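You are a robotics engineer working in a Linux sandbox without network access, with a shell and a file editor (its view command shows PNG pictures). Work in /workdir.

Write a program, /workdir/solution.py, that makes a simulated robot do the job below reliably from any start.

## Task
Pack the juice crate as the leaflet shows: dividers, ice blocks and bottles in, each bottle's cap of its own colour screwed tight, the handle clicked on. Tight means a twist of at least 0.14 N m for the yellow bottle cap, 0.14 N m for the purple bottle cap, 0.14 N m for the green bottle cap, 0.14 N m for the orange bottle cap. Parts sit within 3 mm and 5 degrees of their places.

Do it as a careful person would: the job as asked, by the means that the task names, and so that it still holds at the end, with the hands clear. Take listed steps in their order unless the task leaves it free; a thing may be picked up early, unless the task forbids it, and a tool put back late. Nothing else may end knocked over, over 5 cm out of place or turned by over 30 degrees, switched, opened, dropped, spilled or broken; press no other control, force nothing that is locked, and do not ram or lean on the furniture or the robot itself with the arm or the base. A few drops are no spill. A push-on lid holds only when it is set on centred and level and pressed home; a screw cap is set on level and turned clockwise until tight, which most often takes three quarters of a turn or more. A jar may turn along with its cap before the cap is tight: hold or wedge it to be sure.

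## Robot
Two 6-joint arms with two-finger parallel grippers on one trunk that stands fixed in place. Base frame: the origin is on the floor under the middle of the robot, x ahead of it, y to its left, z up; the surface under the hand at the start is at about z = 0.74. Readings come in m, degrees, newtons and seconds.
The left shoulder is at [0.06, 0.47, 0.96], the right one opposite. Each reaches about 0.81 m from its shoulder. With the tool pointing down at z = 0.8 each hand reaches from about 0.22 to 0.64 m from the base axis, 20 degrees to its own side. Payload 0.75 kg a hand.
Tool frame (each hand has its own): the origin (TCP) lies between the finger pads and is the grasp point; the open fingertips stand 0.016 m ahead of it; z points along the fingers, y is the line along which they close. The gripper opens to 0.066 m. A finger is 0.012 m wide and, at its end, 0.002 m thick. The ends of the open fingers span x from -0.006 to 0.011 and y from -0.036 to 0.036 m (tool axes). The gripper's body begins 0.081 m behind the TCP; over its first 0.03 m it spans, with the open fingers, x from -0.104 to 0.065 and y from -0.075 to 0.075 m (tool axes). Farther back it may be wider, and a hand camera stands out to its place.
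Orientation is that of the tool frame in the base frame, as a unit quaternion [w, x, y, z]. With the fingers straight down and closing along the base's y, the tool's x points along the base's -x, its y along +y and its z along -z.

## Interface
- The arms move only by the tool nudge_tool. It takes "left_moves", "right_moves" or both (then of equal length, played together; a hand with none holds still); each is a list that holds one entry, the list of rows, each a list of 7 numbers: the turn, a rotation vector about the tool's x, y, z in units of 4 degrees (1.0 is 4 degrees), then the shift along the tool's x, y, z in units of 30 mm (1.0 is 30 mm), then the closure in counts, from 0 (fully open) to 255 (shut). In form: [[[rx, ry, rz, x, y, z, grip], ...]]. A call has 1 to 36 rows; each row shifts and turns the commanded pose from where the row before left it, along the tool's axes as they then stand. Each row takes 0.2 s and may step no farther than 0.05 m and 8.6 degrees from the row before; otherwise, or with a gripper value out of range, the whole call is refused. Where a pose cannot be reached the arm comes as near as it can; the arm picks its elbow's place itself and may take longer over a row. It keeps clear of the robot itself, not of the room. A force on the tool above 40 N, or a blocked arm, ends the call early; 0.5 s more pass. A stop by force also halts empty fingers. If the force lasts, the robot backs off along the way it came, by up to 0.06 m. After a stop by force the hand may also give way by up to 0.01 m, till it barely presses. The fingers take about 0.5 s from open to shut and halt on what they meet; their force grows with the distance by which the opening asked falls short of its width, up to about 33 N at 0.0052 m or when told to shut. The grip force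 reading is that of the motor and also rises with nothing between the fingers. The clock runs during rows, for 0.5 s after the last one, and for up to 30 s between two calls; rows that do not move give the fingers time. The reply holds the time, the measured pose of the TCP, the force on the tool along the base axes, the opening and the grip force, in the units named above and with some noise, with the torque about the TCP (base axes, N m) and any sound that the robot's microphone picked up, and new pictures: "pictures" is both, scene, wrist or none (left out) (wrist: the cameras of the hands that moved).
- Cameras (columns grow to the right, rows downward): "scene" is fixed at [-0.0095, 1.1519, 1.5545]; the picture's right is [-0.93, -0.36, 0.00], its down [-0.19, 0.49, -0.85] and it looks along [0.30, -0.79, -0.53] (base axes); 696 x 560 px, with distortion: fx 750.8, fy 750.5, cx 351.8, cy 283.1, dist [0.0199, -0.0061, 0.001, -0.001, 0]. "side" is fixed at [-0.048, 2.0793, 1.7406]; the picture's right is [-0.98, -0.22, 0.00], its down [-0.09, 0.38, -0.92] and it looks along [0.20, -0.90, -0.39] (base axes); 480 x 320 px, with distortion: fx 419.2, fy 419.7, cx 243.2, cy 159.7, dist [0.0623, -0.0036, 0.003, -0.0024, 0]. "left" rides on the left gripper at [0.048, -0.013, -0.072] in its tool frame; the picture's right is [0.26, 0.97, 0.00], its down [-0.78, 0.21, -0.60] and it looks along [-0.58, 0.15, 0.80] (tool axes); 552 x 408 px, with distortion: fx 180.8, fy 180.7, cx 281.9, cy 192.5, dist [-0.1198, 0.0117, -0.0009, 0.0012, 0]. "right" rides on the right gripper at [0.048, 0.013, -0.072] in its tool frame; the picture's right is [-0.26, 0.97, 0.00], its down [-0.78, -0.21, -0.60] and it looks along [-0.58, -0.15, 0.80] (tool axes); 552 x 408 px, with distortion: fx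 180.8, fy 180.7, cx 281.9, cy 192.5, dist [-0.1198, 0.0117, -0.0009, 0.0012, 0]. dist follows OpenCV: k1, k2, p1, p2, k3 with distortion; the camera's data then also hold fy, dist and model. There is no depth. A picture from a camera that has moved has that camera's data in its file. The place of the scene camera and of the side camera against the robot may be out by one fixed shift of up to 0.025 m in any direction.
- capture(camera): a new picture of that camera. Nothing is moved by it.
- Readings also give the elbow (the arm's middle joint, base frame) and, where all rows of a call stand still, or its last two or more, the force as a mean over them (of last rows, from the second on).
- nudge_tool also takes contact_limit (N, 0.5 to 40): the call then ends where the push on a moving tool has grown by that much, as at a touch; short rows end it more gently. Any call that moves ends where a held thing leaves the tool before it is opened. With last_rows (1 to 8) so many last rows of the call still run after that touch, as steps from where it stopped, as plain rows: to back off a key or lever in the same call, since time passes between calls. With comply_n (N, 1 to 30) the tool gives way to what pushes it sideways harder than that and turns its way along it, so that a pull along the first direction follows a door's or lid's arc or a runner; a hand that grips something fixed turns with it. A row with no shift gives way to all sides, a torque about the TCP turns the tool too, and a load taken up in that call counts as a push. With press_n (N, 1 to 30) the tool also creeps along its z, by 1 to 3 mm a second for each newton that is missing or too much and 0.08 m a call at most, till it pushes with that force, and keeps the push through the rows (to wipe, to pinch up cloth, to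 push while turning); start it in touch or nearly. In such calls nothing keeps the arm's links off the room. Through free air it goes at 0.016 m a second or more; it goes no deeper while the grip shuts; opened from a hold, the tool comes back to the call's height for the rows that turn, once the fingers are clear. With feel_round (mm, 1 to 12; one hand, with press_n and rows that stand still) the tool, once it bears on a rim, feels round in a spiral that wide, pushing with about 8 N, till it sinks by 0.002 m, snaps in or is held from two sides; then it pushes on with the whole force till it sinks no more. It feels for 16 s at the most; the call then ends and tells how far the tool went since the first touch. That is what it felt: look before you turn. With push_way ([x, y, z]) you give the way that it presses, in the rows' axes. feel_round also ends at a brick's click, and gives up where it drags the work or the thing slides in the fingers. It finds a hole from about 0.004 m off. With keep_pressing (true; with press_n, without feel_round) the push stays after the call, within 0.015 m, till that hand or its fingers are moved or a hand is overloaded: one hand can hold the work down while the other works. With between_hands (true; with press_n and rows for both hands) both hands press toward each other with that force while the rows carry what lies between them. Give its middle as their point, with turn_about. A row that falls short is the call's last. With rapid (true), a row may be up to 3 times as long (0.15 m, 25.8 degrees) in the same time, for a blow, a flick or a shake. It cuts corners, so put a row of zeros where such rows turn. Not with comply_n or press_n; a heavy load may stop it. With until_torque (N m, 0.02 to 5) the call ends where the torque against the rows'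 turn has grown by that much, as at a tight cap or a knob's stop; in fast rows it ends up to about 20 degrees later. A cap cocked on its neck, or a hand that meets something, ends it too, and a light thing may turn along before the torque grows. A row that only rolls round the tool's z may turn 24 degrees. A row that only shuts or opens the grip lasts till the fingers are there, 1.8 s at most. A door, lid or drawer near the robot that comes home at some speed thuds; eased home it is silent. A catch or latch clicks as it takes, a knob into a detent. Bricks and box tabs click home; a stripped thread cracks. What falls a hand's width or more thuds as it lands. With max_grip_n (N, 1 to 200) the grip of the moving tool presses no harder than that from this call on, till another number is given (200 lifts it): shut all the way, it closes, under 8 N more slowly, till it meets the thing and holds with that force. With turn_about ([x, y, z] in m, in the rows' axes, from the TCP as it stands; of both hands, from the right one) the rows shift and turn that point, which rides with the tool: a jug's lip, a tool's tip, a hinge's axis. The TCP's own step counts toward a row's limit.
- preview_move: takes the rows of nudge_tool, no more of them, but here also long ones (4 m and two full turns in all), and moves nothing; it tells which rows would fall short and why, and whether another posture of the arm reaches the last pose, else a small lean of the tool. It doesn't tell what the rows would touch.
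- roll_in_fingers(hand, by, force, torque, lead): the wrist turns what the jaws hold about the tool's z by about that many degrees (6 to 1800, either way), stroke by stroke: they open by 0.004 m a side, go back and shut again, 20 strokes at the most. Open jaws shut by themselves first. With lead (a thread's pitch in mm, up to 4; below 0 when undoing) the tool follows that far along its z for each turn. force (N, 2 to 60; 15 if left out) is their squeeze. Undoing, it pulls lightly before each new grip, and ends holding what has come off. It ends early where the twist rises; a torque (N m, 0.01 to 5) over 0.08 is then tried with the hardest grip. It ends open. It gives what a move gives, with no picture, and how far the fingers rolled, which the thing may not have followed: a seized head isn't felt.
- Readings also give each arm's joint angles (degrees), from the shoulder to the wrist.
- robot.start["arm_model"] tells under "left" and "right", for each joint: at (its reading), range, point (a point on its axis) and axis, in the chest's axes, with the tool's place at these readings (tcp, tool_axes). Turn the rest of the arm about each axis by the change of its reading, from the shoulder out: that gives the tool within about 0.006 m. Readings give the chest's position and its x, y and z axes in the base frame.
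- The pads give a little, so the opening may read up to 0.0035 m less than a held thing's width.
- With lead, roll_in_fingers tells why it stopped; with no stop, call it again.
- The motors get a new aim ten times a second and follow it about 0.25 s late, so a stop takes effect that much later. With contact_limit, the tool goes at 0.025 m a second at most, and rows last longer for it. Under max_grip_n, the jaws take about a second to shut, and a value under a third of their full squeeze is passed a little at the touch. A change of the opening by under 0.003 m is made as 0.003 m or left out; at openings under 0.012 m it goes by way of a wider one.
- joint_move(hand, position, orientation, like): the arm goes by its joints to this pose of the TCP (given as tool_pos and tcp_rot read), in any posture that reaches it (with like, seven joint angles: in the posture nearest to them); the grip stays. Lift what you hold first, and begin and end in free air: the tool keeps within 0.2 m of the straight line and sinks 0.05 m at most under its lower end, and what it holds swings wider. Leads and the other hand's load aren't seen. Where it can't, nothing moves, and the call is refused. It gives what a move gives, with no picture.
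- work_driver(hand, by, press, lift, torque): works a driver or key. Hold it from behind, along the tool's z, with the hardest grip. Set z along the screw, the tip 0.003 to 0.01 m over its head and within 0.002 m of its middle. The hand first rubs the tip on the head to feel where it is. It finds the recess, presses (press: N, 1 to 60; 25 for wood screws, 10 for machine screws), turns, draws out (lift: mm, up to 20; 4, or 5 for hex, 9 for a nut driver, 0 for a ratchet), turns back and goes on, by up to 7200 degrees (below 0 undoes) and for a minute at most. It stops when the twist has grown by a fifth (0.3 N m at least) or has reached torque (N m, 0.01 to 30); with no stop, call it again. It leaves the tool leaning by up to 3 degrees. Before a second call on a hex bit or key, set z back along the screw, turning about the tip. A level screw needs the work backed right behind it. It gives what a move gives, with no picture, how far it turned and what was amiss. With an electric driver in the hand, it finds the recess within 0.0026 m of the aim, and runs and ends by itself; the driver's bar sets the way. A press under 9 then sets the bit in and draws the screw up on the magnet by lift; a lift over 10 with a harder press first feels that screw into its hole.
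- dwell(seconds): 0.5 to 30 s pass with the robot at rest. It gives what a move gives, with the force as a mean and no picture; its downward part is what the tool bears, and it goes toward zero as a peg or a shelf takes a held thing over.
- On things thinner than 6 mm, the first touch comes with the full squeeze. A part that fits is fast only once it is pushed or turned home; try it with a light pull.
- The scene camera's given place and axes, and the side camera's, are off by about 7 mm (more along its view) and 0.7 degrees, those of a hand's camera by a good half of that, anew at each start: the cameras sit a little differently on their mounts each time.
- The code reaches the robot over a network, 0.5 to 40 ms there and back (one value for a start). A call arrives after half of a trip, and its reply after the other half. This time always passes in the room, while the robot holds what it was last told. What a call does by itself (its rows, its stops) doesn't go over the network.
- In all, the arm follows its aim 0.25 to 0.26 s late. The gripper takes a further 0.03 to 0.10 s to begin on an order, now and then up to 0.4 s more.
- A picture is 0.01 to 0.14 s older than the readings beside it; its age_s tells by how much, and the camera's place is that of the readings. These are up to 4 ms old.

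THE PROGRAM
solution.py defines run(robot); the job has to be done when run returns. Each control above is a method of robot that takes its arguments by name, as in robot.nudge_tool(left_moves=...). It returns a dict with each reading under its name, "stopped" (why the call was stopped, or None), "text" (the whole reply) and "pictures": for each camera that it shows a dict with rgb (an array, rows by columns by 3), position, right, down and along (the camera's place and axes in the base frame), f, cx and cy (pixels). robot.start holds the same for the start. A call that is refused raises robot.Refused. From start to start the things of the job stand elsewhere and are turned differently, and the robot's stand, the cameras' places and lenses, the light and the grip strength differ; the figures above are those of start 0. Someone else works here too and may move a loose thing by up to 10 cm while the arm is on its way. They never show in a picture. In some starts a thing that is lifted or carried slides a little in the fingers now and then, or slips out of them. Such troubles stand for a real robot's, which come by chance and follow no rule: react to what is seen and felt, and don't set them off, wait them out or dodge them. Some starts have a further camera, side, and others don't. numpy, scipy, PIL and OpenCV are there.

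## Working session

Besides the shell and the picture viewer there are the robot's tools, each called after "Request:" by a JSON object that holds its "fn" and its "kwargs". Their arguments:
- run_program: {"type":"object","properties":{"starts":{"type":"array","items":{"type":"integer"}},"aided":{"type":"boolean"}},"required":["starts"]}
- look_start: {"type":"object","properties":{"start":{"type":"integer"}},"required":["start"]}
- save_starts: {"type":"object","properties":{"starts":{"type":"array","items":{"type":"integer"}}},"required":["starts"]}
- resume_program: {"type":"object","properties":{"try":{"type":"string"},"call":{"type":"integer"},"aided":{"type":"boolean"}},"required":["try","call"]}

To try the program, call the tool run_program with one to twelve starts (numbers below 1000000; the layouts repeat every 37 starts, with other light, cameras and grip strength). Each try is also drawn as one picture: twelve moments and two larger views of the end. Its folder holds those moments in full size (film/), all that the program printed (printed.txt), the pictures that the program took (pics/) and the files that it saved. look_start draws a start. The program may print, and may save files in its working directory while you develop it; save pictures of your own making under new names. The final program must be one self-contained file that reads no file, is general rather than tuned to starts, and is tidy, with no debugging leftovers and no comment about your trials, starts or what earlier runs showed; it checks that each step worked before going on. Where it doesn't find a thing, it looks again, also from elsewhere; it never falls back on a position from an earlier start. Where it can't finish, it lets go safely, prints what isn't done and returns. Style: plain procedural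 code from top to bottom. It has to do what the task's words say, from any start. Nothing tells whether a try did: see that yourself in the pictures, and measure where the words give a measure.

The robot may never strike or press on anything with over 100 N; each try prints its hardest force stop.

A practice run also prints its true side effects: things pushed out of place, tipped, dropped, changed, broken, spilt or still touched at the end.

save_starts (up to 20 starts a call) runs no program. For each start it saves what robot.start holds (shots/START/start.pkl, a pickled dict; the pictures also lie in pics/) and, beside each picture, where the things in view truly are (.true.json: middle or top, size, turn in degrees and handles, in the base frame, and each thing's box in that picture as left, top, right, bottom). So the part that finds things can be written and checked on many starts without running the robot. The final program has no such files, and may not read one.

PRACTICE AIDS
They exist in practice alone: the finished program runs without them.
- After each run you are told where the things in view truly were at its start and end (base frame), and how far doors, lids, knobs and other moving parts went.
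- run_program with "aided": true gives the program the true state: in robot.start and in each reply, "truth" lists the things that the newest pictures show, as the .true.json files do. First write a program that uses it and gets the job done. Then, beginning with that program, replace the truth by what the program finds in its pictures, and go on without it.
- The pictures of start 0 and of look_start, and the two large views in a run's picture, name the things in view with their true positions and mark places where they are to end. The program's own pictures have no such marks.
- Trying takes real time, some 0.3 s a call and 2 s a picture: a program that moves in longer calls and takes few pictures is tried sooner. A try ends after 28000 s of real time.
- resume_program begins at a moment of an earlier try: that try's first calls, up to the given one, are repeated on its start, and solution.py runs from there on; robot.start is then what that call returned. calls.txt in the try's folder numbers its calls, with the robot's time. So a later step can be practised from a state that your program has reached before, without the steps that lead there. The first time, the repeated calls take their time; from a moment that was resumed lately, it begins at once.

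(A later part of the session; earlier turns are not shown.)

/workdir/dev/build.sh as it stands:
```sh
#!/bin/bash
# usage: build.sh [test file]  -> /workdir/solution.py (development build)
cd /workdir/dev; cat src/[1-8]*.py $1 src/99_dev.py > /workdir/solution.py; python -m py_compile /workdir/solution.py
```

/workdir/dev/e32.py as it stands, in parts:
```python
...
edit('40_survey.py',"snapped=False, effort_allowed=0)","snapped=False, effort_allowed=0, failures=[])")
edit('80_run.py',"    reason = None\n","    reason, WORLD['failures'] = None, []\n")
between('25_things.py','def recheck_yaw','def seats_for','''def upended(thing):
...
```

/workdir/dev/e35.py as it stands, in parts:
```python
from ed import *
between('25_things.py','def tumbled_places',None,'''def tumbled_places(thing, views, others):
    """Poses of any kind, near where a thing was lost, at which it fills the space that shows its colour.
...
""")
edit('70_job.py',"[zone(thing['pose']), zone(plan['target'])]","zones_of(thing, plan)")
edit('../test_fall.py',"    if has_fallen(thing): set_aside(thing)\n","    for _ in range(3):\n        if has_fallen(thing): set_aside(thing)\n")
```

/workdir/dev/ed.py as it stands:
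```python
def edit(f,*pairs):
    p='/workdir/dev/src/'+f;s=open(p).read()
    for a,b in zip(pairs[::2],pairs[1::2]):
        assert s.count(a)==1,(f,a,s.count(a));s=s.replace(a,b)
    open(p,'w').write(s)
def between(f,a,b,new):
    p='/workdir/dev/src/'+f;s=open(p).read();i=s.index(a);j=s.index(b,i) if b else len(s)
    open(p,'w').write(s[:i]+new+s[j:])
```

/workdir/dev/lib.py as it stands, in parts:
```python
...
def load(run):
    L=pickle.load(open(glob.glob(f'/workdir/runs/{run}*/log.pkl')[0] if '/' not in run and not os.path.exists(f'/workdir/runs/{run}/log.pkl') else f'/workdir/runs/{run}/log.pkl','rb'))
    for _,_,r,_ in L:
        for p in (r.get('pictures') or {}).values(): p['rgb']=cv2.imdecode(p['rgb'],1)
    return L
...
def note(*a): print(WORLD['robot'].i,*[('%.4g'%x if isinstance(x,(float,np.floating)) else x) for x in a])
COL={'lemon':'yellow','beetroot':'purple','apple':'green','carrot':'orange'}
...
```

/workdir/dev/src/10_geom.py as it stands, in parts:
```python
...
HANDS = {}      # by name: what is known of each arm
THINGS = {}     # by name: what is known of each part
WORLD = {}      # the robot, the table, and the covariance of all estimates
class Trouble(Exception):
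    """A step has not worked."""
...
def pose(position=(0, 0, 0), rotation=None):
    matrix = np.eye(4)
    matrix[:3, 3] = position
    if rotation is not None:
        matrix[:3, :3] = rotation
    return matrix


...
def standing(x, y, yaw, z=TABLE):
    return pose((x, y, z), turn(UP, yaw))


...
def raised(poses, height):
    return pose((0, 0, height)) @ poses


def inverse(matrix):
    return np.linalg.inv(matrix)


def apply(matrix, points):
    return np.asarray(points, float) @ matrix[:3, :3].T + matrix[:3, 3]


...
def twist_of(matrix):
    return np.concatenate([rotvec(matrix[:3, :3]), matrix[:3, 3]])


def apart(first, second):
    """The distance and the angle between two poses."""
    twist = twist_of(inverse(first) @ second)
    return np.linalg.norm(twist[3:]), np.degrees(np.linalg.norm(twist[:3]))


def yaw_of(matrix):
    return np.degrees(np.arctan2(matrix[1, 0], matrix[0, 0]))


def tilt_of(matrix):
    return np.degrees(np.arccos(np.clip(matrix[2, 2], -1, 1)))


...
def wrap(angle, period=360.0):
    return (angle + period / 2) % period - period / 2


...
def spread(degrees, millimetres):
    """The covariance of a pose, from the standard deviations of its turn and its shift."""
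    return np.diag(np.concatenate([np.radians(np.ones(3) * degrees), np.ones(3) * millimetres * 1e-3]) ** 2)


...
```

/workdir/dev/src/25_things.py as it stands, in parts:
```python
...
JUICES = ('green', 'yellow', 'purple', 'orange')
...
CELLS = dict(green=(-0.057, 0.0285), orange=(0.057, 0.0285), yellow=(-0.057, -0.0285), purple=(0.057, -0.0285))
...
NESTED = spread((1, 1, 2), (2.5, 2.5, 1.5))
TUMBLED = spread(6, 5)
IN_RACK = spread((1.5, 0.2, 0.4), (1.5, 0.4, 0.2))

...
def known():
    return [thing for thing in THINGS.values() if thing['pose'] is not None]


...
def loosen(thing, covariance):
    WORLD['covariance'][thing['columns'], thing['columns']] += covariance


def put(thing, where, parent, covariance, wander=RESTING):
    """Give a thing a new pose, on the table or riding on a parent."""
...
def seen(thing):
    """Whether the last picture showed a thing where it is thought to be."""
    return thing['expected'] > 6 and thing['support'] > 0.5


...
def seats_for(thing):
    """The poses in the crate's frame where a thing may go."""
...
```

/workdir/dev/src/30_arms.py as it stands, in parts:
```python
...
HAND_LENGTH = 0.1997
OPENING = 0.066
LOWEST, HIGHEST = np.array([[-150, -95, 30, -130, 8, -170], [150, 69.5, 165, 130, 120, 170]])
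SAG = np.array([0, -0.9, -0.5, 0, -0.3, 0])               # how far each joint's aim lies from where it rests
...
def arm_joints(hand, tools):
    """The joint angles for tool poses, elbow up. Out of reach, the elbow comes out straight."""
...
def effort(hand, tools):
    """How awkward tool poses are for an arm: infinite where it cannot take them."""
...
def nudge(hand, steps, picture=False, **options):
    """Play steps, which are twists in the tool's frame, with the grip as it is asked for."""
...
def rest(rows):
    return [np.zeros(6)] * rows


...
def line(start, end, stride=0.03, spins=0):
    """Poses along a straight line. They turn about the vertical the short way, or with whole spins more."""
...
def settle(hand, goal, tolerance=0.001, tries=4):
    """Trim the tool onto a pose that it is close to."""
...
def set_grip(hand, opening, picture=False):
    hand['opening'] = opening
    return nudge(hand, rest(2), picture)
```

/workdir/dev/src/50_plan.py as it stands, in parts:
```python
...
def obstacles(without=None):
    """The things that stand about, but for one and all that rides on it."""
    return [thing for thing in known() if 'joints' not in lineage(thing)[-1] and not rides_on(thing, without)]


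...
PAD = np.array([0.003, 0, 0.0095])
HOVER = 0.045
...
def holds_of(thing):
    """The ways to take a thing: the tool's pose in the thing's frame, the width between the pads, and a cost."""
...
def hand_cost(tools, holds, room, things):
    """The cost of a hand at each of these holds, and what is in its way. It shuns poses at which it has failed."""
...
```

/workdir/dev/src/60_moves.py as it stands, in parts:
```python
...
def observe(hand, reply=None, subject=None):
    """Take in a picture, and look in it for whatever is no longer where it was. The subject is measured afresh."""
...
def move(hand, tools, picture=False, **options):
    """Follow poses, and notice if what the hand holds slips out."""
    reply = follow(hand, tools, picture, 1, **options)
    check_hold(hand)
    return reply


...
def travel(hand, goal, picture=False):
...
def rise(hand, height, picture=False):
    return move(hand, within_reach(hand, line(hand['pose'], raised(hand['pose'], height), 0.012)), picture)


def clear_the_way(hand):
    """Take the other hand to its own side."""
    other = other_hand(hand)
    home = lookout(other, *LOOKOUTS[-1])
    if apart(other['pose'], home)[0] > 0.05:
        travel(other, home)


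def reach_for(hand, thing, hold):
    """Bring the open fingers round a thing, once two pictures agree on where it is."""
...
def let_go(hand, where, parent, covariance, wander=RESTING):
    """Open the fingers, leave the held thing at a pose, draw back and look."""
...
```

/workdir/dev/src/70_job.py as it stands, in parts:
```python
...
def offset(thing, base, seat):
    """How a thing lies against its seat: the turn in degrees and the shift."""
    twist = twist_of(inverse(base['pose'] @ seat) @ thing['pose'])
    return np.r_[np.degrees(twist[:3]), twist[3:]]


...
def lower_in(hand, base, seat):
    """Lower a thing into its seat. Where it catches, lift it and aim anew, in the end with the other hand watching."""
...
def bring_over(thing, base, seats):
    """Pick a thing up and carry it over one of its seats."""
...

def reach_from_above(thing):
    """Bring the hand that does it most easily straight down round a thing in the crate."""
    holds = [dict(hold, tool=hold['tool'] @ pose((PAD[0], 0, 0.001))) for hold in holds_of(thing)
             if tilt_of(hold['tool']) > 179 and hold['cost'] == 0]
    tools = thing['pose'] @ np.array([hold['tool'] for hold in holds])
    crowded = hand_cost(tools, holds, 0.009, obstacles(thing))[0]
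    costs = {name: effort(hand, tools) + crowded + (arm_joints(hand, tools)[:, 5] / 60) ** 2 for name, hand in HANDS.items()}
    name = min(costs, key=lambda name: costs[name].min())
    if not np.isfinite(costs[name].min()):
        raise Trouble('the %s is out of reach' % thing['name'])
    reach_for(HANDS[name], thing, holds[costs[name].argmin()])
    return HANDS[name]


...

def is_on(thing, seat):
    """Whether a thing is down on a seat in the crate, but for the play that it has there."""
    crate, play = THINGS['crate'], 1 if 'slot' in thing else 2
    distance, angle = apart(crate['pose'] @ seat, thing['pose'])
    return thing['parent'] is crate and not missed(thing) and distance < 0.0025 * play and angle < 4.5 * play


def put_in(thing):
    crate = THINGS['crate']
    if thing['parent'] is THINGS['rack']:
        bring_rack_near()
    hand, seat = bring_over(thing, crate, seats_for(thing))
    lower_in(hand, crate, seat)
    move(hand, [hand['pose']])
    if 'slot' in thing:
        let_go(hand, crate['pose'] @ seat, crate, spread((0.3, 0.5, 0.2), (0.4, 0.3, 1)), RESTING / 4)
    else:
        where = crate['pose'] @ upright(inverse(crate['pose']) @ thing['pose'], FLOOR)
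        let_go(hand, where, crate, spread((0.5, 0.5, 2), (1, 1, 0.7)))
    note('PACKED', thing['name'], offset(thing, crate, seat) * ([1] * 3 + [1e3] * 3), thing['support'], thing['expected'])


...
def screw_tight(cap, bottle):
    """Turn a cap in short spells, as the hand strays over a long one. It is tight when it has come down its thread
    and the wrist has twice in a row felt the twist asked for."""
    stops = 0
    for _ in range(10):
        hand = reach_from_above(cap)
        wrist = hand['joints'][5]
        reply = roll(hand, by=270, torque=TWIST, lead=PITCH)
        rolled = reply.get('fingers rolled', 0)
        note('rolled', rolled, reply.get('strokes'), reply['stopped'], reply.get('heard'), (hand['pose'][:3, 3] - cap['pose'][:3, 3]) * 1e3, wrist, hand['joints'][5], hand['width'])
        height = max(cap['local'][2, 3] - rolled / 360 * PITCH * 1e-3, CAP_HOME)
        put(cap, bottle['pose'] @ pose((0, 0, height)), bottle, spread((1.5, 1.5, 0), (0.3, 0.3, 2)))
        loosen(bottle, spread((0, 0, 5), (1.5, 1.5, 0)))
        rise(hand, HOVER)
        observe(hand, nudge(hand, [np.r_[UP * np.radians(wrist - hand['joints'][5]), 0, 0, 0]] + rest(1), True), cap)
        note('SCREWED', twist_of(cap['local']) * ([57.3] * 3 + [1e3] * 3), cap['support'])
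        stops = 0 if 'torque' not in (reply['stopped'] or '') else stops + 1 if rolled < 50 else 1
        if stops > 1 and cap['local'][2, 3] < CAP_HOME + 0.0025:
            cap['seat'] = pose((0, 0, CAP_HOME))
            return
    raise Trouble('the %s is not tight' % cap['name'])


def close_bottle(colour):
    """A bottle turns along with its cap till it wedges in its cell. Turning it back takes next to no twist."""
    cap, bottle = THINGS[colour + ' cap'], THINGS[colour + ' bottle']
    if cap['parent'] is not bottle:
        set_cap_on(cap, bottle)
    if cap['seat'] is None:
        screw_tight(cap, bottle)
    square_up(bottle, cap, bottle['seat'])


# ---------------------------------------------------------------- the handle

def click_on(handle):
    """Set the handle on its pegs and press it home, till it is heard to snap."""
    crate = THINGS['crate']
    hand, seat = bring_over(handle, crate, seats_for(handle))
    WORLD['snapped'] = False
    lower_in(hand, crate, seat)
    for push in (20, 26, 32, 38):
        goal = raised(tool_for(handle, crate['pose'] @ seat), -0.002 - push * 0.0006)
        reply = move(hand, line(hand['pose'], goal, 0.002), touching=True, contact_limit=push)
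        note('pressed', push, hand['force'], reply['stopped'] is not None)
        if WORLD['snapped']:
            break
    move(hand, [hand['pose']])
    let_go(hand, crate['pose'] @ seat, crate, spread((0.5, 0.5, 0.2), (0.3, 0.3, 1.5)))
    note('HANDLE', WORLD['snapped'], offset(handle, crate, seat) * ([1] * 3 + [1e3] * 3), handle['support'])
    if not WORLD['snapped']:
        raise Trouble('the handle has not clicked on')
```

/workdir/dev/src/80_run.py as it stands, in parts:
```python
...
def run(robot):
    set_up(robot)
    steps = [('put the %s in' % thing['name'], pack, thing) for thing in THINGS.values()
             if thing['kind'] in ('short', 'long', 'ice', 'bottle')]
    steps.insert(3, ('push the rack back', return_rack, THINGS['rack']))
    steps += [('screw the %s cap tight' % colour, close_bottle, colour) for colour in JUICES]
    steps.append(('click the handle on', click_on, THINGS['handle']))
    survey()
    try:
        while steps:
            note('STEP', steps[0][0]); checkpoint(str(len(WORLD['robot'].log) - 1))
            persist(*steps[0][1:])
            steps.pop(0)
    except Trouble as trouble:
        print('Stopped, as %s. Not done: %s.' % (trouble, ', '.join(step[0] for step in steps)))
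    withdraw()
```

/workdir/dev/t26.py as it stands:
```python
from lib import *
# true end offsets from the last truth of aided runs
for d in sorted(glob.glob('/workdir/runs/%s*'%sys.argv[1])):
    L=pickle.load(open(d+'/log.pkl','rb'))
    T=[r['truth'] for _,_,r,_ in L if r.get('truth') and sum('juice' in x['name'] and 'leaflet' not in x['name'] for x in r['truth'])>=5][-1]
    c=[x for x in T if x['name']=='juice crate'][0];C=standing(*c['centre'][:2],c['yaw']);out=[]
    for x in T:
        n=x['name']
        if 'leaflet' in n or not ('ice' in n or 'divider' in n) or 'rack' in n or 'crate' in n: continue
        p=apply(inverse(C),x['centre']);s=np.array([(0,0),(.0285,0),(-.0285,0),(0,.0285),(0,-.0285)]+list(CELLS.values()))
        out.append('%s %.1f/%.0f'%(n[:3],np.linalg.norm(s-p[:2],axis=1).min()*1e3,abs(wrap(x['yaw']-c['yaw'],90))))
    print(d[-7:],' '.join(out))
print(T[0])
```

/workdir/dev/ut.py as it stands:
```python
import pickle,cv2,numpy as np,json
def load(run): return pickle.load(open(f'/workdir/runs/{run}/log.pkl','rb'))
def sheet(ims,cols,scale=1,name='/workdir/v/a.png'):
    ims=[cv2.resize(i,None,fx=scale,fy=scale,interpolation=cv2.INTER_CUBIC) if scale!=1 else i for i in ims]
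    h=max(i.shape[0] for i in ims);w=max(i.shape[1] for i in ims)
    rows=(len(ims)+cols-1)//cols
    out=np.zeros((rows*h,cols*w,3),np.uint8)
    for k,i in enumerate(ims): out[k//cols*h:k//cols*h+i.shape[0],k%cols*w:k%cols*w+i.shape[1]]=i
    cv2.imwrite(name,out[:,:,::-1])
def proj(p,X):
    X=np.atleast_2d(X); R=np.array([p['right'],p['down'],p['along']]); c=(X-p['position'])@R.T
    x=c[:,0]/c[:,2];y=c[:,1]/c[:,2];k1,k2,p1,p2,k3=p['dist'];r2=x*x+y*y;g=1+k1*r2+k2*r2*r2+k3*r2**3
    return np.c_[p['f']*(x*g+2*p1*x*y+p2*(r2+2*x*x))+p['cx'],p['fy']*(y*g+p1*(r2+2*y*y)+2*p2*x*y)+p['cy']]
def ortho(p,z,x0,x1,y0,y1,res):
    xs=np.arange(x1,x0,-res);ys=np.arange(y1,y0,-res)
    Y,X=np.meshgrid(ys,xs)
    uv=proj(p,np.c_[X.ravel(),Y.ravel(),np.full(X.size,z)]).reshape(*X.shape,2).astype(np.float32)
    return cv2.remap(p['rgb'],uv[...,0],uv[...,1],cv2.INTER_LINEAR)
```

```bash
cd /workdir/dev; cat > t28.py <<'E'
from lib import *
import re
col=sys.argv[1];tn={v:k for k,v in COL.items()}[col]
for d in sorted(sum([glob.glob('/workdir/runs/%s*'%b) for b in sys.argv[2:]],[])):
    N=open(d+'/notes.txt').read().split('\n')
    if not any('HANDLE True' in l for l in N): continue
    L=pickle.load(open(d+'/log.pkl','rb'))
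    sq=[int(l.split()[0]) for l in N if 'square '+col in l];ho=[int(l.split()[0]) for l in N if 'STEP click' in l][0];out=[]
    for i in (sq[0],sq[-1],ho,len(L)-2):
        st=L[i+1][3]['things'];M=st['crate']['pose'];own=(apply(inverse(M),st[col+' bottle']['pose'][:3,3])[:2]-CELLS[col])*1e3
        T=[r['truth'] for _,_,r,_ in L[:i+1] if r.get('truth') and any(x['name'].startswith(tn) for x in r['truth']) and any(x['name']=='juice crate' for x in r['truth'])][-1]
        c=[x for x in T if x['name']=='juice crate'][0];C=standing(*c['centre'][:2],yaw_of(M)+wrap(c['yaw']-yaw_of(M),180)*(abs(wrap(c['yaw']-yaw_of(M),180))>0.6))
        tr=(apply(inverse(C),[x for x in T if x['name'].startswith(tn)][0]['centre'])[:2]-CELLS[col])*1e3
        out.append('%4.1f %4.1f (%4.1f %4.1f)'%(*own,*tr))
    print(d[-7:],len(sq),' | '.join(out))
E
python t28.py purple 020 021
```

```text
_start0 2 -0.6  0.9 (-0.4  0.9) |  0.5  1.0 ( 1.5  1.5) |  0.1  1.6 ( 1.1  0.8) |  0.2  0.9 ( 1.1  0.8)
start11 2 -0.2 -0.5 (-0.3 -0.2) | -0.6  0.7 (-0.9  0.7) | -0.3 -0.1 (-2.2 -2.6) | -0.9 -2.0 (-1.6 -1.4)
start15 2 -2.1  1.6 (-0.9 -0.1) | -1.5  1.0 (-1.3  0.7) | -2.1  0.4 (-1.9  0.5) | -2.1 -0.2 (-1.9  0.6)
start16 1 -0.6  1.2 ( 0.3  1.6) | -0.6  1.2 ( 0.3  1.6) | -0.2 -1.2 ( 0.2 -1.7) | -0.2 -2.0 ( 0.1 -0.6)
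start18 2 -0.7  0.8 (-0.0  0.7) |  0.4 -0.2 ( 1.2 -0.0) |  0.6 -0.2 ( 0.7 -0.1) |  0.7 -0.5 ( 1.4 -0.2)
_start5 2  0.3  0.2 ( 0.2  0.9) | -0.0  0.3 (-0.7  0.3) |  0.0  0.2 (-1.9 -1.3) | -0.7 -1.9 (-2.6 -1.7)
start19 2 -0.4  1.1 (-0.9  0.3) | -0.7  0.8 (-1.0  1.3) | -0.2  0.2 (-0.8 -0.3) | -0.2 -0.1 (-1.1  0.7)
start38 2 -0.3  1.0 (-0.9  0.7) |  0.1  0.2 ( 0.1  1.0) |  0.1 -0.1 (-0.0 -1.8) | -0.0 -0.6 (-0.2 -0.7)
start39 2 -1.5  0.7 ( 0.1  0.2) | -0.4  1.2 ( 0.8  1.6) |  0.0 -0.0 (-1.0 -0.1) |  0.1  0.0 (-1.2 -0.7)
start40 2 -0.2  0.9 (-0.6 -0.5) |  1.3 -0.2 ( 0.8 -0.8) | -0.8 -2.3 (-2.6 -2.2) | -1.4 -2.2 (-2.7 -2.2)
start41 2 -1.9  0.9 ( 0.4  1.2) | -0.1  0.6 ( 0.5  0.2) | -0.4 -1.6 (-1.4 -2.3) | -0.5 -1.8 (-1.4 -2.4)
start43 2 -1.5  1.5 (-0.4  0.8) |  0.3 -0.5 (-0.2 -0.2) |  0.9 -1.6 ( 0.8 -1.4) |  1.0 -1.6 ( 1.2 -2.1)
start44 2 -0.6  0.4 (-0.8 -0.1) | -0.2  0.9 (-0.8 -0.1) |  0.3 -0.9 (-1.1 -1.9) |  0.2 -1.0 (-1.0 -1.8)
start45 2 -0.4  2.4 (-0.3 -0.6) |  0.7  1.1 ( 0.3  0.7) | -1.1  0.7 (-0.9  0.6) | -1.3  0.5 (-1.9  0.2)
start46 2 -0.6  1.0 ( 0.1  0.4) | -0.9 -0.6 (-0.7 -1.6) |  0.6 -0.7 (-0.3 -0.8) |  0.7 -0.6 (-0.3 -0.8)
start47 2 -1.4  1.0 (-0.8  1.3) | -0.5  1.1 (-0.7  1.3) | -1.6 -0.6 (-0.3 -2.1) | -1.5 -1.5 (-1.7 -1.7)
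start49 2 -0.8  1.2 (-0.5  0.6) | -1.5  0.4 (-1.2 -0.4) |  0.1 -1.5 (-0.8 -0.8) |  0.2 -1.0 (-0.8 -0.9)
start50 2 -1.7  1.2 (-0.9  0.5) | -0.2  0.4 ( 0.2 -0.3) | -0.4 -1.2 (-0.5 -1.4) | -0.7 -1.5 (-0.5 -1.3)
```

```bash
cd /workdir/dev; cat > t29.py <<'E'
from lib import *
import re
D=[]
for d in sorted(sum([glob.glob('/workdir/runs/%s*'%b) for b in sys.argv[1:]],[])):
    N=open(d+'/notes.txt').read().split('\n')
    if not any('HANDLE True' in l for l in N): continue
    L=pickle.load(open(d+'/log.pkl','rb'))
    for n in ('first ice block','second ice block'):
        sq=[int(l.split()[0]) for l in N if 'square '+n in l];ho=[int(l.split()[0]) for l in N if 'STEP screw the green' in l][0];out=[];row=[]
        for i in (sq[-1],ho,len(L)-2):
            st=L[i+1][3]['things'];M=st['crate']['pose'];p=apply(inverse(M),st[n]['pose'][:3,3])[:2];s=np.array([0,.0285*np.sign(p[1])]);own=(p-s)*1e3
            T=[r['truth'] for _,_,r,_ in L[:i+1] if r.get('truth') and any(x['name']=='ice block' for x in r['truth']) and any(x['name']=='juice crate' for x in r['truth'])][-1]
            c=[x for x in T if x['name']=='juice crate'][0];C=standing(*c['centre'][:2],yaw_of(M)+wrap(c['yaw']-yaw_of(M),180)*(abs(wrap(c['yaw']-yaw_of(M),180))>0.6))
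            tr=min([(apply(inverse(C),x['centre'])[:2]-s)*1e3 for x in T if x['name']=='ice block'],key=np.linalg.norm)
            out.append('%4.1f %4.1f (%4.1f %4.1f)'%(*own,*tr));row+=[*own,*tr]
        if np.abs(row).max()<6: D.append(row)
        if np.hypot(*row[-2:])>2: print(d[-7:],n[:3],len(sq),' | '.join(out))
D=np.array(D);print(len(D),'rms',np.sqrt((D**2).mean(0)),'moved',(D[:,10:]-D[:,6:8]).std(0),(D[:,6:8]-D[:,2:4]).std(0),'err',(D[:,2:4]-D[:,:2]).std(0))
E
python t29.py 015 016 017 020 021
```

```text
Traceback (most recent call last):
  File "/workdir/dev/t29.py", line 10, in <module>
    for i in (sq[-1],ho,len(L)-2):
              ~~^^^^
IndexError: list index out of range
```

```bash
cd /workdir/dev; python t29.py 020 021
```

```text
_start0 sec 1 -1.6 -0.5 (-1.8 -0.9) | -1.2 -0.4 (-1.9 -0.8) | -0.7 -0.8 (-1.4 -1.6)
start15 sec 1 -1.1 -0.2 (-1.3 -1.2) | -0.9 -1.0 (-1.3 -1.2) | -0.7 -1.2 (-1.3 -1.6)
_start5 fir 1  0.3  0.9 ( 0.9  1.5) |  0.7  1.5 ( 0.9  1.5) |  0.4  1.8 (-0.0  2.1)
start39 sec 1  0.1  1.1 ( 0.6  2.3) |  0.2  2.0 (-0.5  3.1) | -0.6  2.2 ( 0.5  2.2)
start44 fir 1 -0.6  1.2 (-1.1  2.5) | -0.7  1.9 (-1.1  2.5) | -0.2  1.0 (-0.5  2.3)
start47 sec 1  1.3  0.7 ( 1.9  1.3) |  1.3  0.7 ( 0.8  1.1) |  0.7  1.4 ( 0.6  2.8)
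36 rms [0.83 0.57 1.01 0.95 0.82 0.74 1.02 0.99 0.97 0.79 0.85 1.09] moved [0.61 0.72] [0.45 0.54] err [0.4  0.73]
```

```bash
cd /workdir/dev; for d in ../runs/02[01]*; do grep pressed $d/notes.txt | tail -1 | cut -d' ' -f4- | tr '\n' ';'; done; python - <<'E'
from ed import *
between('70_job.py','def reach_from_above(thing):','def is_on(','''def hold_from_above(thing):
    """The hand that comes most easily straight down round a thing in the crate, and its hold."""
    holds = [dict(hold, tool=hold['tool'] @ pose((PAD[0], 0, 0.001))) for hold in holds_of(thing)
             if tilt_of(hold['tool']) > 179 and hold['cost'] == 0]
    tools = thing['pose'] @ np.array([hold['tool'] for hold in holds])
    crowded = hand_cost(tools, holds, 0.009, obstacles(thing))[0]
    costs = {name: effort(hand, tools) + crowded + (arm_joints(hand, tools)[:, 5] / 60) ** 2
             for name, hand in HANDS.items()}
    name = min(costs, key=lambda name: costs[name].min())
    if not np.isfinite(costs[name].min()):
        raise Trouble('the %s is out of reach' % thing['name'])
    return HANDS[name], holds[costs[name].argmin()]


def square_up(thing, part, seat):
    """Shift and turn a thing in its cell, by a part of it, till it stands square in the middle."""
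    crate = THINGS['crate']
    for attempt in range(6):
        distance, angle = apart(crate['pose'] @ seat, thing['pose'])
        note('square', thing['name'], offset(thing, crate, seat) * ([1] * 3 + [1e3] * 3), thing['support'])
        if distance < 0.0014 + 0.00025 * attempt and angle < 2.2 + 0.4 * attempt:
            return
        hand, hold = hold_from_above(part)
        reach_for(hand, part, hold)
        set_grip(hand, 0)
        goal = crate['pose'] @ seat @ inverse(thing['pose']) @ hand['pose']
        move(hand, line(hand['pose'], goal))
        settle(hand, goal, 0.001, 1)
        set_grip(hand, hand['width'] + 0.011)
        put(thing, crate['pose'] @ seat, crate, IN_CELL)
        observe(hand, rise(hand, HOVER, True), part)
    raise Trouble('the %s does not stand square' % thing['name'])


''')
edit('70_job.py','''        hand = reach_from_above(cap)
''','''        hand, hold = hold_from_above(cap)
        reach_for(hand, cap, hold)
''','''        loosen(bottle, spread((0, 0, 5), (1.5, 1.5, 0)))
''','''        loosen(bottle, spread((0, 0, 5), (1.5, 1.5, 0)))
        for thing in known():
            if thing['kind'] in ('ice', 'bottle'):
                loosen(thing, spread((0, 0, 0.5), (0.4, 0.4, 0)))
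''','''        let_go(hand, where, crate, spread((0.5, 0.5, 2), (1, 1, 0.7)))''','''        let_go(hand, where, crate, IN_CELL)''',
'''    square_up(bottle, cap, bottle['seat'])

''','''    square_up(bottle, cap, bottle['seat'])


def check_bottle(colour):
    """A bottle that wedges in its cell shifts its neighbours, so each is measured once more from close by."""
    cap, bottle = THINGS[colour + ' cap'], THINGS[colour + ' bottle']
    hand, hold = hold_from_above(cap)
    clear_the_way(hand)
    hand['opening'] = OPENING
    reply = travel(hand, raised(cap['pose'] @ hold['tool'], HOVER), True)
    loosen(bottle, IN_CELL)
    observe(hand, reply, cap)
    if not seen(cap):
        raise Trouble('the %s cannot be made out' % cap['name'])
    square_up(bottle, cap, bottle['seat'])

''')
between('70_job.py','def click_on(handle):',None,'''def click_on(handle):
    """Set the handle on its pegs, and press it home with the fingertips till it is heard to snap."""
    crate = THINGS['crate']
    hand, seat = bring_over(handle, crate, seats_for(handle))
    WORLD['snapped'] = False
    lower_in(hand, crate, seat)
    move(hand, [hand['pose']])
    let_go(hand, crate['pose'] @ seat, crate, spread((0.5, 0.5, 0.2), (0.3, 0.3, 3)))
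    note('SET', WORLD['snapped'], offset(handle, crate, seat) * ([1] * 3 + [1e3] * 3), handle['support'])
    hand, hold = hold_from_above(handle)
    clear_the_way(hand)
    hand['opening'] = 0
    for push in (20, 26, 30):
        tool = handle['pose'] @ pose((0, 0, 0.128), hold['tool'][:3, :3]) @ pose((-PAD[0], 0, -FINGERTIP))
        observe(hand, travel(hand, raised(tool, 0.025), True))
        tool = handle['pose'] @ pose((0, 0, 0.128), hold['tool'][:3, :3]) @ pose((-PAD[0], 0, -FINGERTIP))
        settle(hand, raised(tool, 0.004), 0.002)
        reply = nudge(hand, rest(12), press_n=push)
        note('pressed', push, hand['force'], reply['stopped'], reply.get('heard'), twist_of(inverse(tool) @ hand['pose'])[3:] * 1e3)
        loosen(handle, spread((0.5, 0.5, 0), (0, 0, 2)))
        observe(hand, rise(hand, HOVER, True))
        note('HANDLE', WORLD['snapped'], offset(handle, crate, seat) * ([1] * 3 + [1e3] * 3), handle['support'])
        if WORLD['snapped']:
            return
    raise Trouble('the handle has not clicked on')
''')
edit('25_things.py','''TUMBLED = spread(6, 5)
''','''IN_CELL = spread((0.4, 0.4, 2), (1.5, 1.5, 0.6))
TUMBLED = spread(6, 5)
''')
edit('30_arms.py','''OPENING = 0.066
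''','''OPENING, FINGERTIP = 0.066, 0.016
''')
edit('80_run.py','''    steps.append(('click''','''    steps += [('set the %s bottle straight' % colour, check_bottle, colour) for colour in JUICES]
    steps.append(('click''')
E
grep -n "0\.016" src/*.py | cut -c1-170; grep -n "^def hand_points" -A3 src/50_plan.py | head -3; grep -c . ../runs/021_start38/calls.txt; tail -3 ../runs/021_start38/calls.txt
```

```text
38 [-5.2 9.1 23.6] False;32 [-5.7 8.1 20.2] False;26 [-3.1 6.3 22.8] False;38 [-5.3 7.9 24.0] False;32 [-5.0 7.6 22.1] False;26 [-2.4 5.4 21.0] False;32 [-4.5 7.5 20.5] False;26 [-4.2 -6.9 18.3] False;32 [-4.7 10.4 22.7] False;32 [-2.6 8.5 22.7] False;38 [-4.4 7.9 23.9] False;26 [-4.0 6.2 23.0] False;38 [-4.8 6.6 22.1] False;38 [-3.3 6.8 23.1] False;32 [-4.0 5.2 23.3] False;26 [-3.2 6.7 20.9] False;32 [-4.5 7.6 22.9] False;32 [-3.6 8.4 23.2] False;src/30_arms.py:7:OPENING, FINGERTIP = 0.066, 0.016
src/60_moves.py:171:        height = top_of(thing) + 0.01 - (before @ hold['tool'])[2, 3] + 0.016
src/70_job.py:78:        tool = pose((0, -way * 0.0623, 0.009), pointing(way * 90, 20)) @ pose((0.0015, 0, -0.016))
18:def hand_points(opening):
19-    """Points all over a hand, in the tool's frame."""
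20-    points = [HAND_BODY]
484
482 1274.1 s nudge_tool
483 1279.0 s nudge_tool
484 1284.3 s nudge_tool
```

```bash
cd /workdir/dev; python - <<'E'
from ed import *
edit('60_moves.py',"[2, 3] + 0.016","[2, 3] + FINGERTIP")
edit('70_job.py',"pose((0.0015, 0, -0.016))","pose((0.0015, 0, -FINGERTIP))","for push in (20, 26, 30):","for push in (24, 30, 30):")
E
./build.sh; cat test_fall.py | head -20
```

```text
def topple(thing):
    plan = best_plan(thing, *free_spots(thing))
    for _ in range(3):
        if not plan['blockers']: break
        set_aside(plan['blockers'][0], [zone(thing['pose']), zone(plan['target'])]); plan = best_plan(thing, *free_spots(thing))
    hand = plan['hand']; take(hand, thing, plan['hold'])
    spots, costs = free_spots(thing); rng = np.random.default_rng(int(WORLD['robot'].start['t'] + thing['pose'][0, 3] * 1e5))
    best = None
    for spot, c in zip(spots, costs):
        for k in range(12):
            a = rng.uniform(0, 6.28); axis = AHEAD * rng.choice([-1, 1]) if thing['kind'] in ('handle', 'short', 'long') else (np.cos(a), np.sin(a), 0)
            target = raised(spot @ standing(0, 0, rng.uniform(0, 360), 0) @ pose(rotation=turn(axis, 22 if thing['kind'] == 'handle' else 38)), 0.022)
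            tool = tool_for(thing, target); P = apply(tool, hand_points(OPENING))[None]
            lying = apply(target, [(0, 0, .06), (0, 0, .14), (0, 0, .2)]); lying[:, 2] = TABLE + .02
            cost = c + effort(hand, tool) + crowding(P, obstacles())[0][0] + crowding(lying[None], obstacles())[0][0] + (99 if inland(lying) < .02 else 0) + 2 * rng.random()
            if best is None or cost < best[0]: best = cost, tool
    travel(hand, best[1]); hand.update(held=None, load=0); set_grip(hand, OPENING); lose(thing)
    move(hand, line(hand['pose'], hand['pose'] @ pose((0, 0, -0.06)), 0.012)); rise(hand, 0.04); note('TOPPLED', thing['name'])
```

Request:
{"fn": "run_program", "kwargs": {"starts": [38,40,47,51], "aided": true}}

```text
start 38: the program ran to its end; ended at 1314 s after 509 calls; force stops 0; side effects: none; picture: runs/022_start38/film.png
truly, at the start (base frame, m): juice crate middle [0.471, -0.054, 0.78], turned 80.0 degrees; short divider middle [0.49, 0.342, 0.775], turned -118.0 degrees; short divider middle [0.527, 0.322, 0.775], turned -118.0 degrees; long divider middle [0.565, 0.303, 0.775], turned -118.0 degrees; ice block middle [0.662, 0.275, 0.792], turned -68.0 degrees; ice block middle [0.582, 0.181, 0.792], turned 78.0 degrees; lemon juice bottle middle [0.414, -0.345, 0.8], turned 166.0 degrees; beetroot juice bottle middle [0.592, -0.388, 0.8], turned 6.0 degrees; apple juice bottle middle [0.663, -0.292, 0.8], turned -60.0 degrees; carrot juice bottle middle [0.492, -0.288, 0.8], turned -170.0 degrees; yellow bottle cap middle [0.622, -0.137, 0.748], turned -162.0 degrees; purple bottle cap middle [0.336, -0.007, 0.748], turned 178.0 degrees; green bottle cap middle [0.347, 0.181, 0.748], turned -169.0 degrees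; orange bottle cap middle [0.292, -0.158, 0.748], turned 30.0 degrees; carrying handle middle [0.566, 0.457, 0.804], turned 12.0 degrees; divider rack middle [0.527, 0.322, 0.751], turned -118.0 degrees
truly, at the end (base frame, m): juice crate middle [0.342, 0.004, 0.78], turned 71.0 degrees; short divider middle [0.351, 0.031, 0.777], turned 161.0 degrees; short divider middle [0.333, -0.022, 0.777], turned 161.0 degrees; long divider middle [0.343, 0.004, 0.777], turned -109.0 degrees; ice block middle [0.37, -0.005, 0.8], turned 162.0 degrees; ice block middle [0.316, 0.013, 0.8], turned 71.0 degrees; lemon juice bottle middle [0.35, -0.058, 0.808], turned 160.0 degrees; beetroot juice bottle middle [0.388, 0.049, 0.808], turned 71.0 degrees; apple juice bottle middle [0.296, -0.039, 0.808], turned -18.0 degrees; carrot juice bottle middle [0.335, 0.067, 0.808], turned -109.0 degrees; yellow bottle cap middle [0.35, -0.058, 0.863], turned -179.0 degrees; purple bottle cap middle [0.388, 0.049, 0.863], turned -28.0 degrees; green bottle cap middle [0.296, -0.039, 0.863], turned 27.0 degrees; orange bottle cap middle [0.335, 0.067, 0.863], turned 132.0 degrees; carrying handle middle [0.342, 0.004, 0.87], turned -109.0 degrees; divider rack middle [0.524, 0.324, 0.751], turned -118.0 degrees
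calls 511 wall 1405

start 40: the program ran to its end; ended at 1290 s after 536 calls; force stops 0; side effects: none; picture: runs/022_start40/film.png
truly, at the start (base frame, m): juice crate middle [0.533, 0.014, 0.78], turned -87.0 degrees; short divider middle [0.492, 0.303, 0.775], turned -92.0 degrees; short divider middle [0.534, 0.301, 0.775], turned -92.0 degrees; long divider middle [0.576, 0.3, 0.775], turned -92.0 degrees; ice block middle [0.302, 0.105, 0.792], turned 174.0 degrees; ice block middle [0.424, 0.199, 0.792], turned 71.0 degrees; lemon juice bottle middle [0.496, -0.353, 0.8], turned -81.0 degrees; beetroot juice bottle middle [0.536, -0.173, 0.8], turned 0.0 degrees; apple juice bottle middle [0.341, -0.03, 0.8], turned -108.0 degrees; carrot juice bottle middle [0.473, -0.467, 0.8], turned -118.0 degrees; yellow bottle cap middle [0.511, 0.176, 0.748], turned -13.0 degrees; purple bottle cap middle [0.405, 0.042, 0.748], turned 84.0 degrees; green bottle cap middle [0.377, 0.111, 0.748], turned -142.0 degrees; orange bottle cap middle [0.353, -0.374, 0.748], turned 154.0 degrees; carrying handle middle [0.437, 0.475, 0.804], turned 15.0 degrees
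truly, at the end (base frame, m): juice crate middle [0.333, 0.005, 0.78], turned -103.0 degrees; short divider middle [0.34, 0.032, 0.777], turned -13.0 degrees; short divider middle [0.327, -0.022, 0.777], turned -13.0 degrees; long divider middle [0.333, 0.005, 0.777], turned -103.0 degrees; ice block middle [0.362, -0.002, 0.8], turned -102.0 degrees; ice block middle [0.305, 0.011, 0.8], turned -13.0 degrees; lemon juice bottle middle [0.317, 0.066, 0.808], turned -13.0 degrees; beetroot juice bottle middle [0.292, -0.045, 0.808], turned -15.0 degrees; apple juice bottle middle [0.375, 0.055, 0.808], turned -13.0 degrees; carrot juice bottle middle [0.348, -0.057, 0.808], turned -103.0 degrees; yellow bottle cap middle [0.317, 0.066, 0.863], turned -35.0 degrees; purple bottle cap middle [0.292, -0.045, 0.863], turned -74.0 degrees; green bottle cap middle [0.375, 0.055, 0.863], turned 150.0 degrees; orange bottle cap middle [0.348, -0.057, 0.863], turned 117.0 degrees; carrying handle middle [0.333, 0.005, 0.87], turned -103.0 degrees; divider rack middle [0.531, 0.302, 0.751], turned -92.0 degrees
calls 538 wall 1402

start 47: the program ran to its end; ended at 1350 s after 551 calls; force stops 0; side effects: none; picture: runs/022_start47/film.png
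truly, at the start (base frame, m): juice crate middle [0.479, 0.004, 0.78], turned -41.0 degrees; short divider middle [0.514, 0.266, 0.775], turned -91.0 degrees; short divider middle [0.556, 0.265, 0.775], turned -91.0 degrees; long divider middle [0.598, 0.265, 0.775], turned -91.0 degrees; ice block middle [0.303, 0.467, 0.792], turned -16.0 degrees; ice block middle [0.428, 0.283, 0.792], turned 78.0 degrees; lemon juice bottle middle [0.512, -0.457, 0.8], turned -70.0 degrees; beetroot juice bottle middle [0.337, -0.471, 0.8], turned 75.0 degrees; apple juice bottle middle [0.54, -0.223, 0.8], turned -149.0 degrees; carrot juice bottle middle [0.343, -0.178, 0.8], turned 6.0 degrees; yellow bottle cap middle [0.386, 0.177, 0.748], turned 130.0 degrees; purple bottle cap middle [0.397, -0.247, 0.748], turned 14.0 degrees; green bottle cap middle [0.306, 0.082, 0.748], turned -43.0 degrees; orange bottle cap middle [0.542, -0.312, 0.748], turned 141.0 degrees; carrying handle middle [0.454, 0.448, 0.804], turned 38.0 degrees; divider rack middle [0.556, 0.265, 0.751], turned -91.0 degrees
truly, at the end (base frame, m): juice crate middle [0.35, 0.011, 0.78], turned -121.0 degrees; short divider middle [0.364, 0.036, 0.777], turned -31.0 degrees; short divider middle [0.336, -0.012, 0.777], turned -31.0 degrees; long divider middle [0.35, 0.012, 0.777], turned -121.0 degrees; ice block middle [0.376, -0.004, 0.8], turned 60.0 degrees; ice block middle [0.326, 0.026, 0.8], turned -30.0 degrees; lemon juice bottle middle [0.353, 0.074, 0.808], turned -31.0 degrees; beetroot juice bottle middle [0.297, -0.025, 0.808], turned -30.0 degrees; apple juice bottle middle [0.403, 0.045, 0.808], turned -120.0 degrees; carrot juice bottle middle [0.346, -0.054, 0.808], turned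 -31.0 degrees; yellow bottle cap middle [0.353, 0.074, 0.863], turned -180.0 degrees; purple bottle cap middle [0.297, -0.025, 0.863], turned -3.0 degrees; green bottle cap middle [0.403, 0.045, 0.863], turned 22.0 degrees; orange bottle cap middle [0.346, -0.054, 0.863], turned 177.0 degrees; carrying handle middle [0.35, 0.011, 0.87], turned -121.0 degrees; divider rack middle [0.554, 0.265, 0.751], turned -91.0 degrees
calls 553 wall 1447

start 51: the program ran to its end; ended at 1333 s after 527 calls; force stops 0; side effects: none; picture: runs/022_start51/film.png
truly, at the start (base frame, m): juice crate middle [0.566, 0.004, 0.78], turned -71.0 degrees; short divider middle [0.56, 0.269, 0.775], turned -84.0 degrees; short divider middle [0.602, 0.274, 0.775], turned -84.0 degrees; long divider middle [0.643, 0.278, 0.775], turned -84.0 degrees; ice block middle [0.371, 0.261, 0.792], turned -79.0 degrees; ice block middle [0.382, 0.15, 0.792], turned -4.0 degrees; lemon juice bottle middle [0.677, -0.34, 0.8], turned -118.0 degrees; beetroot juice bottle middle [0.607, -0.174, 0.8], turned -70.0 degrees; apple juice bottle middle [0.504, -0.368, 0.8], turned 88.0 degrees; carrot juice bottle middle [0.373, -0.4, 0.8], turned -20.0 degrees; yellow bottle cap middle [0.288, 0.144, 0.748], turned 125.0 degrees; purple bottle cap middle [0.343, 0.022, 0.748], turned -144.0 degrees; green bottle cap middle [0.27, -0.092, 0.748], turned 155.0 degrees; orange bottle cap middle [0.42, -0.097, 0.748], turned -160.0 degrees; carrying handle middle [0.495, 0.469, 0.804], turned 5.0 degrees; divider rack middle [0.602, 0.274, 0.751], turned -84.0 degrees
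truly, at the end (base frame, m): juice crate middle [0.351, -0.004, 0.78], turned -111.0 degrees; short divider middle [0.361, 0.022, 0.777], turned -21.0 degrees; short divider middle [0.341, -0.03, 0.777], turned -21.0 degrees; long divider middle [0.351, -0.004, 0.777], turned -111.0 degrees; ice block middle [0.379, -0.014, 0.8], turned -20.0 degrees; ice block middle [0.325, 0.005, 0.8], turned -111.0 degrees; lemon juice bottle middle [0.344, 0.059, 0.808], turned -111.0 degrees; beetroot juice bottle middle [0.304, -0.045, 0.808], turned -20.0 degrees; apple juice bottle middle [0.399, 0.039, 0.808], turned 161.0 degrees; carrot juice bottle middle [0.357, -0.068, 0.808], turned -23.0 degrees; yellow bottle cap middle [0.344, 0.059, 0.863], turned -102.0 degrees; purple bottle cap middle [0.304, -0.045, 0.863], turned 102.0 degrees; green bottle cap middle [0.399, 0.039, 0.863], turned -132.0 degrees; orange bottle cap middle [0.357, -0.068, 0.863], turned 58.0 degrees; carrying handle middle [0.351, -0.004, 0.87], turned -111.0 degrees; divider rack middle [0.599, 0.274, 0.751], turned -84.0 degrees
calls 529 wall 1410
```

```bash
cd /workdir/dev; for d in ../runs/022*; do echo "== $(basename $d)"; grep -E "TROUBLE" $d/notes.txt | cut -c1-100;  grep -A80 "STEP set the green" $d/notes.txt | grep -E "square|SET|pressed|HANDLE" | cut -c1-130; done; python t26.py 022 | head -4
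```

```text
== 022_start38
447 1199s square green bottle [-0.1 -0.1 -0.2 0.0 1.3 0.6] 0.835
456 1210s square green bottle [-0.1 0.1 -0.1 0.1 1.1 0.1] 0.794
457 1212s square yellow bottle [-0.27 -0.10 -0.76 -0.96 0.47 0.41] 0.986
459 1222s square purple bottle [0.0 -0.1 -2.7 -0.6 -0.1 -1.0] 0.757
469 1235s square purple bottle [-0.01 0.02 -0.23 -0.18 0.20 -0.33] 0.655
470 1237s square orange bottle [0.1 -0.1 -1.1 -0.6 -1.5 0.4] 0.423
480 1250s square orange bottle [0.17 0.01 -0.06 0.01 -0.70 0.23] 0.47
501 1291s SET False [0.1 -0.0 0.3 -0.1 0.0 1.5] 0.9
505 1304s pressed 24 [-3.5 -6.2 25.8] None snap [-0.7 -0.3 -1.0]
506 1306s HANDLE True [0.4 -0.1 0.4 -0.1 0.2 1.7] 0.835
== 022_start40
474 1175s square green bottle [-0.0 0.1 -2.6 1.8 -0.1 0.2] 0.889
485 1189s square green bottle [0.0 0.2 0.6 1.2 -0.2 0.0] 0.829
486 1191s square yellow bottle [0.0 -0.1 0.1 -0.6 1.3 0.5] 0.957
495 1203s square yellow bottle [-0.10 -0.09 0.28 -0.57 0.73 0.04] 0.93
497 1214s square purple bottle [0.4 0.0 1.8 -1.8 2.9 -1.2] 0.858
506 1225s square purple bottle [0.38 -0.12 0.47 -0.34 0.00 -0.28] 0.934
507 1227s square orange bottle [-0.02 0.04 0.32 -0.40 0.53 0.10] 0.676
528 1271s SET False [-0.12 -0.17 -0.04 0.03 0.08 0.74] 0.804
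532 1282s pressed 24 [-4.6 6.1 25.4] None snap [-0.2 0.3 -1.2]
533 1283s HANDLE True [-0.02 -0.26 -0.14 0.04 0.07 -0.27] 0.864
== 022_start47
162 340s TROUBLE the yellow bottle has slipped out
476 1212s square green bottle [-0.13 -0.13 -0.63 -0.91 0.26 0.10] 0.824
477 1214s square yellow bottle [-0.0 -0.1 0.6 -0.6 1.3 0.6] 0.974
486 1226s square yellow bottle [-0.1 -0.1 0.1 -0.4 1.0 0.3] 0.975
487 1228s square purple bottle [-0.1 0.4 2.2 -1.3 -2.3 -0.1] 0.736
499 1244s square purple bottle [-0.1 0.2 -1.1 1.4 0.9 -0.1] 0.638
507 1255s square purple bottle [-0.1 0.1 -1.1 1.1 1.2 -0.3] 0.748
509 1266s square orange bottle [-0.3 -0.0 -0.4 -1.7 0.7 0.1] 0.63
518 1279s square orange bottle [0.03 0.08 0.38 0.67 -0.58 -0.06] 0.627
541 1324s SET False [-0.1 -0.1 -0.1 0.0 0.0 1.2] 0.912
547 1341s pressed 24 [-4.7 -7.2 25.2] None None [-1.0 -0.8 -1.3]
548 1342s HANDLE True [0.3 -0.0 -0.1 0.0 0.2 1.2] 0.882
== 022_start51
28 79s TROUBLE the orange cap is not where it was
472 1224s square green bottle [0.0 0.1 -2.3 0.6 1.2 -0.8] 0.915
480 1235s square green bottle [-0.00 0.06 0.06 0.37 -0.15 -0.13] 0.991
481 1237s square yellow bottle [0.07 0.10 -0.23 -0.85 -0.23 0.61] 0.939
483 1247s square purple bottle [0.0 0.6 -1.5 1.1 1.5 0.6] 0.761
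492 1260s square purple bottle [-0.1 0.3 -0.4 1.3 0.8 0.2] 0.73
493 1262s square orange bottle [0.01 0.07 -0.48 -0.12 -0.11 -0.04] 0.57
518 1309s SET False [0.1 -0.1 0.1 -0.0 0.2 1.5] 0.901
523 1324s pressed 24 [-4.1 -8.4 24.3] None snap [-0.6 -0.6 -1.0]
524 1325s HANDLE True [0.4 -0.2 0.2 -0.0 0.4 1.3] 0.865
start38 sho 0.3/0 sho 1.0/0 lon 1.0/0 ice 1.1/1 ice 1.0/0 lem 1.2/1 bee 0.6/0 app 1.7/1 car 1.4/0
start40 sho 1.0/0 sho 0.9/0 lon 0.0/0 ice 1.4/1 ice 0.5/0 lem 1.4/0 bee 1.0/2 app 1.7/0 car 0.1/0
start47 sho 0.9/0 sho 1.6/0 lon 1.0/0 ice 1.6/1 ice 0.5/1 lem 2.0/0 bee 2.0/1 app 0.8/1 car 1.7/0
start51 sho 0.6/0 sho 0.6/0 lon 0.0/0 ice 1.4/1 ice 1.4/0 lem 0.9/0 bee 2.0/1 app 1.0/2 car 0.6/2
```

```bash
cd /workdir/dev; python - <<'E'
from lib import *
L=pickle.load(open('../runs/022_start47/log.pkl','rb'))
for i in range(538,550):
    n,kw,r,st=L[i];print(i,r['t'],r.get('heard'),r['left_force'],r['right_force'],r['left_tool_pos'],r['right_tool_pos'],[k for k in kw if 'moves' not in k],[x['centre'] for x in r.get('truth',[]) if 'handle' in x['name']])
E
```

```text
538 1320.6 None [0.2, -1.2, 2.5] [-1.1, -0.1, 0.3] [0.348, 0.0038, 0.9319] [0.4051, -0.1214, 0.9158] ['pictures'] [[0.349, 0.009, 0.871]]
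539 1321.9 None [1.6, -0.7, 2.3] [-1.4, -0.4, -0.4] [0.3479, 0.0038, 0.9319] [0.4051, -0.1214, 0.9159] [] [[0.349, 0.009, 0.871]]
540 1322.8 None [0.1, 0.8, 0.0] [-0.9, -0.3, 0.1] [0.3479, 0.0038, 0.9319] [0.4051, -0.1214, 0.9159] [] [[0.349, 0.009, 0.871]]
541 1324.4 None [0.6, -0.6, -1.7] [-0.8, -0.9, 0.4] [0.348, 0.0033, 0.9726] [0.4051, -0.1214, 0.9159] ['pictures'] [[0.349, 0.009, 0.871]]
542 1330.0 None [2.5, -1.3, 1.1] [0.4, -0.3, 1.2] [0.2991, 0.4181, 1.0336] [0.405, -0.1213, 0.9161] [] [[0.349, 0.009, 0.871]]
543 1334.0 None [1.7, -0.5, 0.9] [-2.8, -4.4, -1.7] [0.2983, 0.4189, 1.0332] [0.3452, 0.0089, 0.9819] ['pictures'] [[0.349, 0.009, 0.871]]
544 1335.6 None [1.7, -0.4, 0.6] [-1.5, -2.1, 3.2] [0.2981, 0.419, 1.033] [0.3484, 0.01, 0.9554] [] [[0.349, 0.009, 0.871]]
545 1336.6 None [1.2, -0.8, 0.8] [-4.0, -4.9, -0.7] [0.298, 0.419, 1.0329] [0.349, 0.0108, 0.9556] [] [[0.349, 0.009, 0.871]]
546 1337.7 None [1.0, 0.0, 0.0] [-0.1, -1.8, -1.3] [0.2979, 0.4191, 1.0329] [0.3504, 0.0096, 0.9577] [] [[0.349, 0.009, 0.871]]
547 1340.7 None [1.7, -0.1, 0.3] [-4.7, -7.2, 25.2] [0.2977, 0.4192, 1.0327] [0.3509, 0.0113, 0.955] ['press_n'] [[0.349, 0.01, 0.871]]
548 1342.2 snap [1.3, -0.2, 0.7] [2.0, 2.4, 0.0] [0.2976, 0.4193, 1.0327] [0.3493, 0.0084, 0.9624] ['pictures'] [[0.35, 0.011, 0.87]]
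549 1343.4 None [-1.0, 0.5, -1.5] [1.3, 1.3, 0.1] [0.2992, 0.4181, 1.0287] [0.3494, 0.0084, 0.9629] [] [[0.35, 0.011, 0.87]]
```

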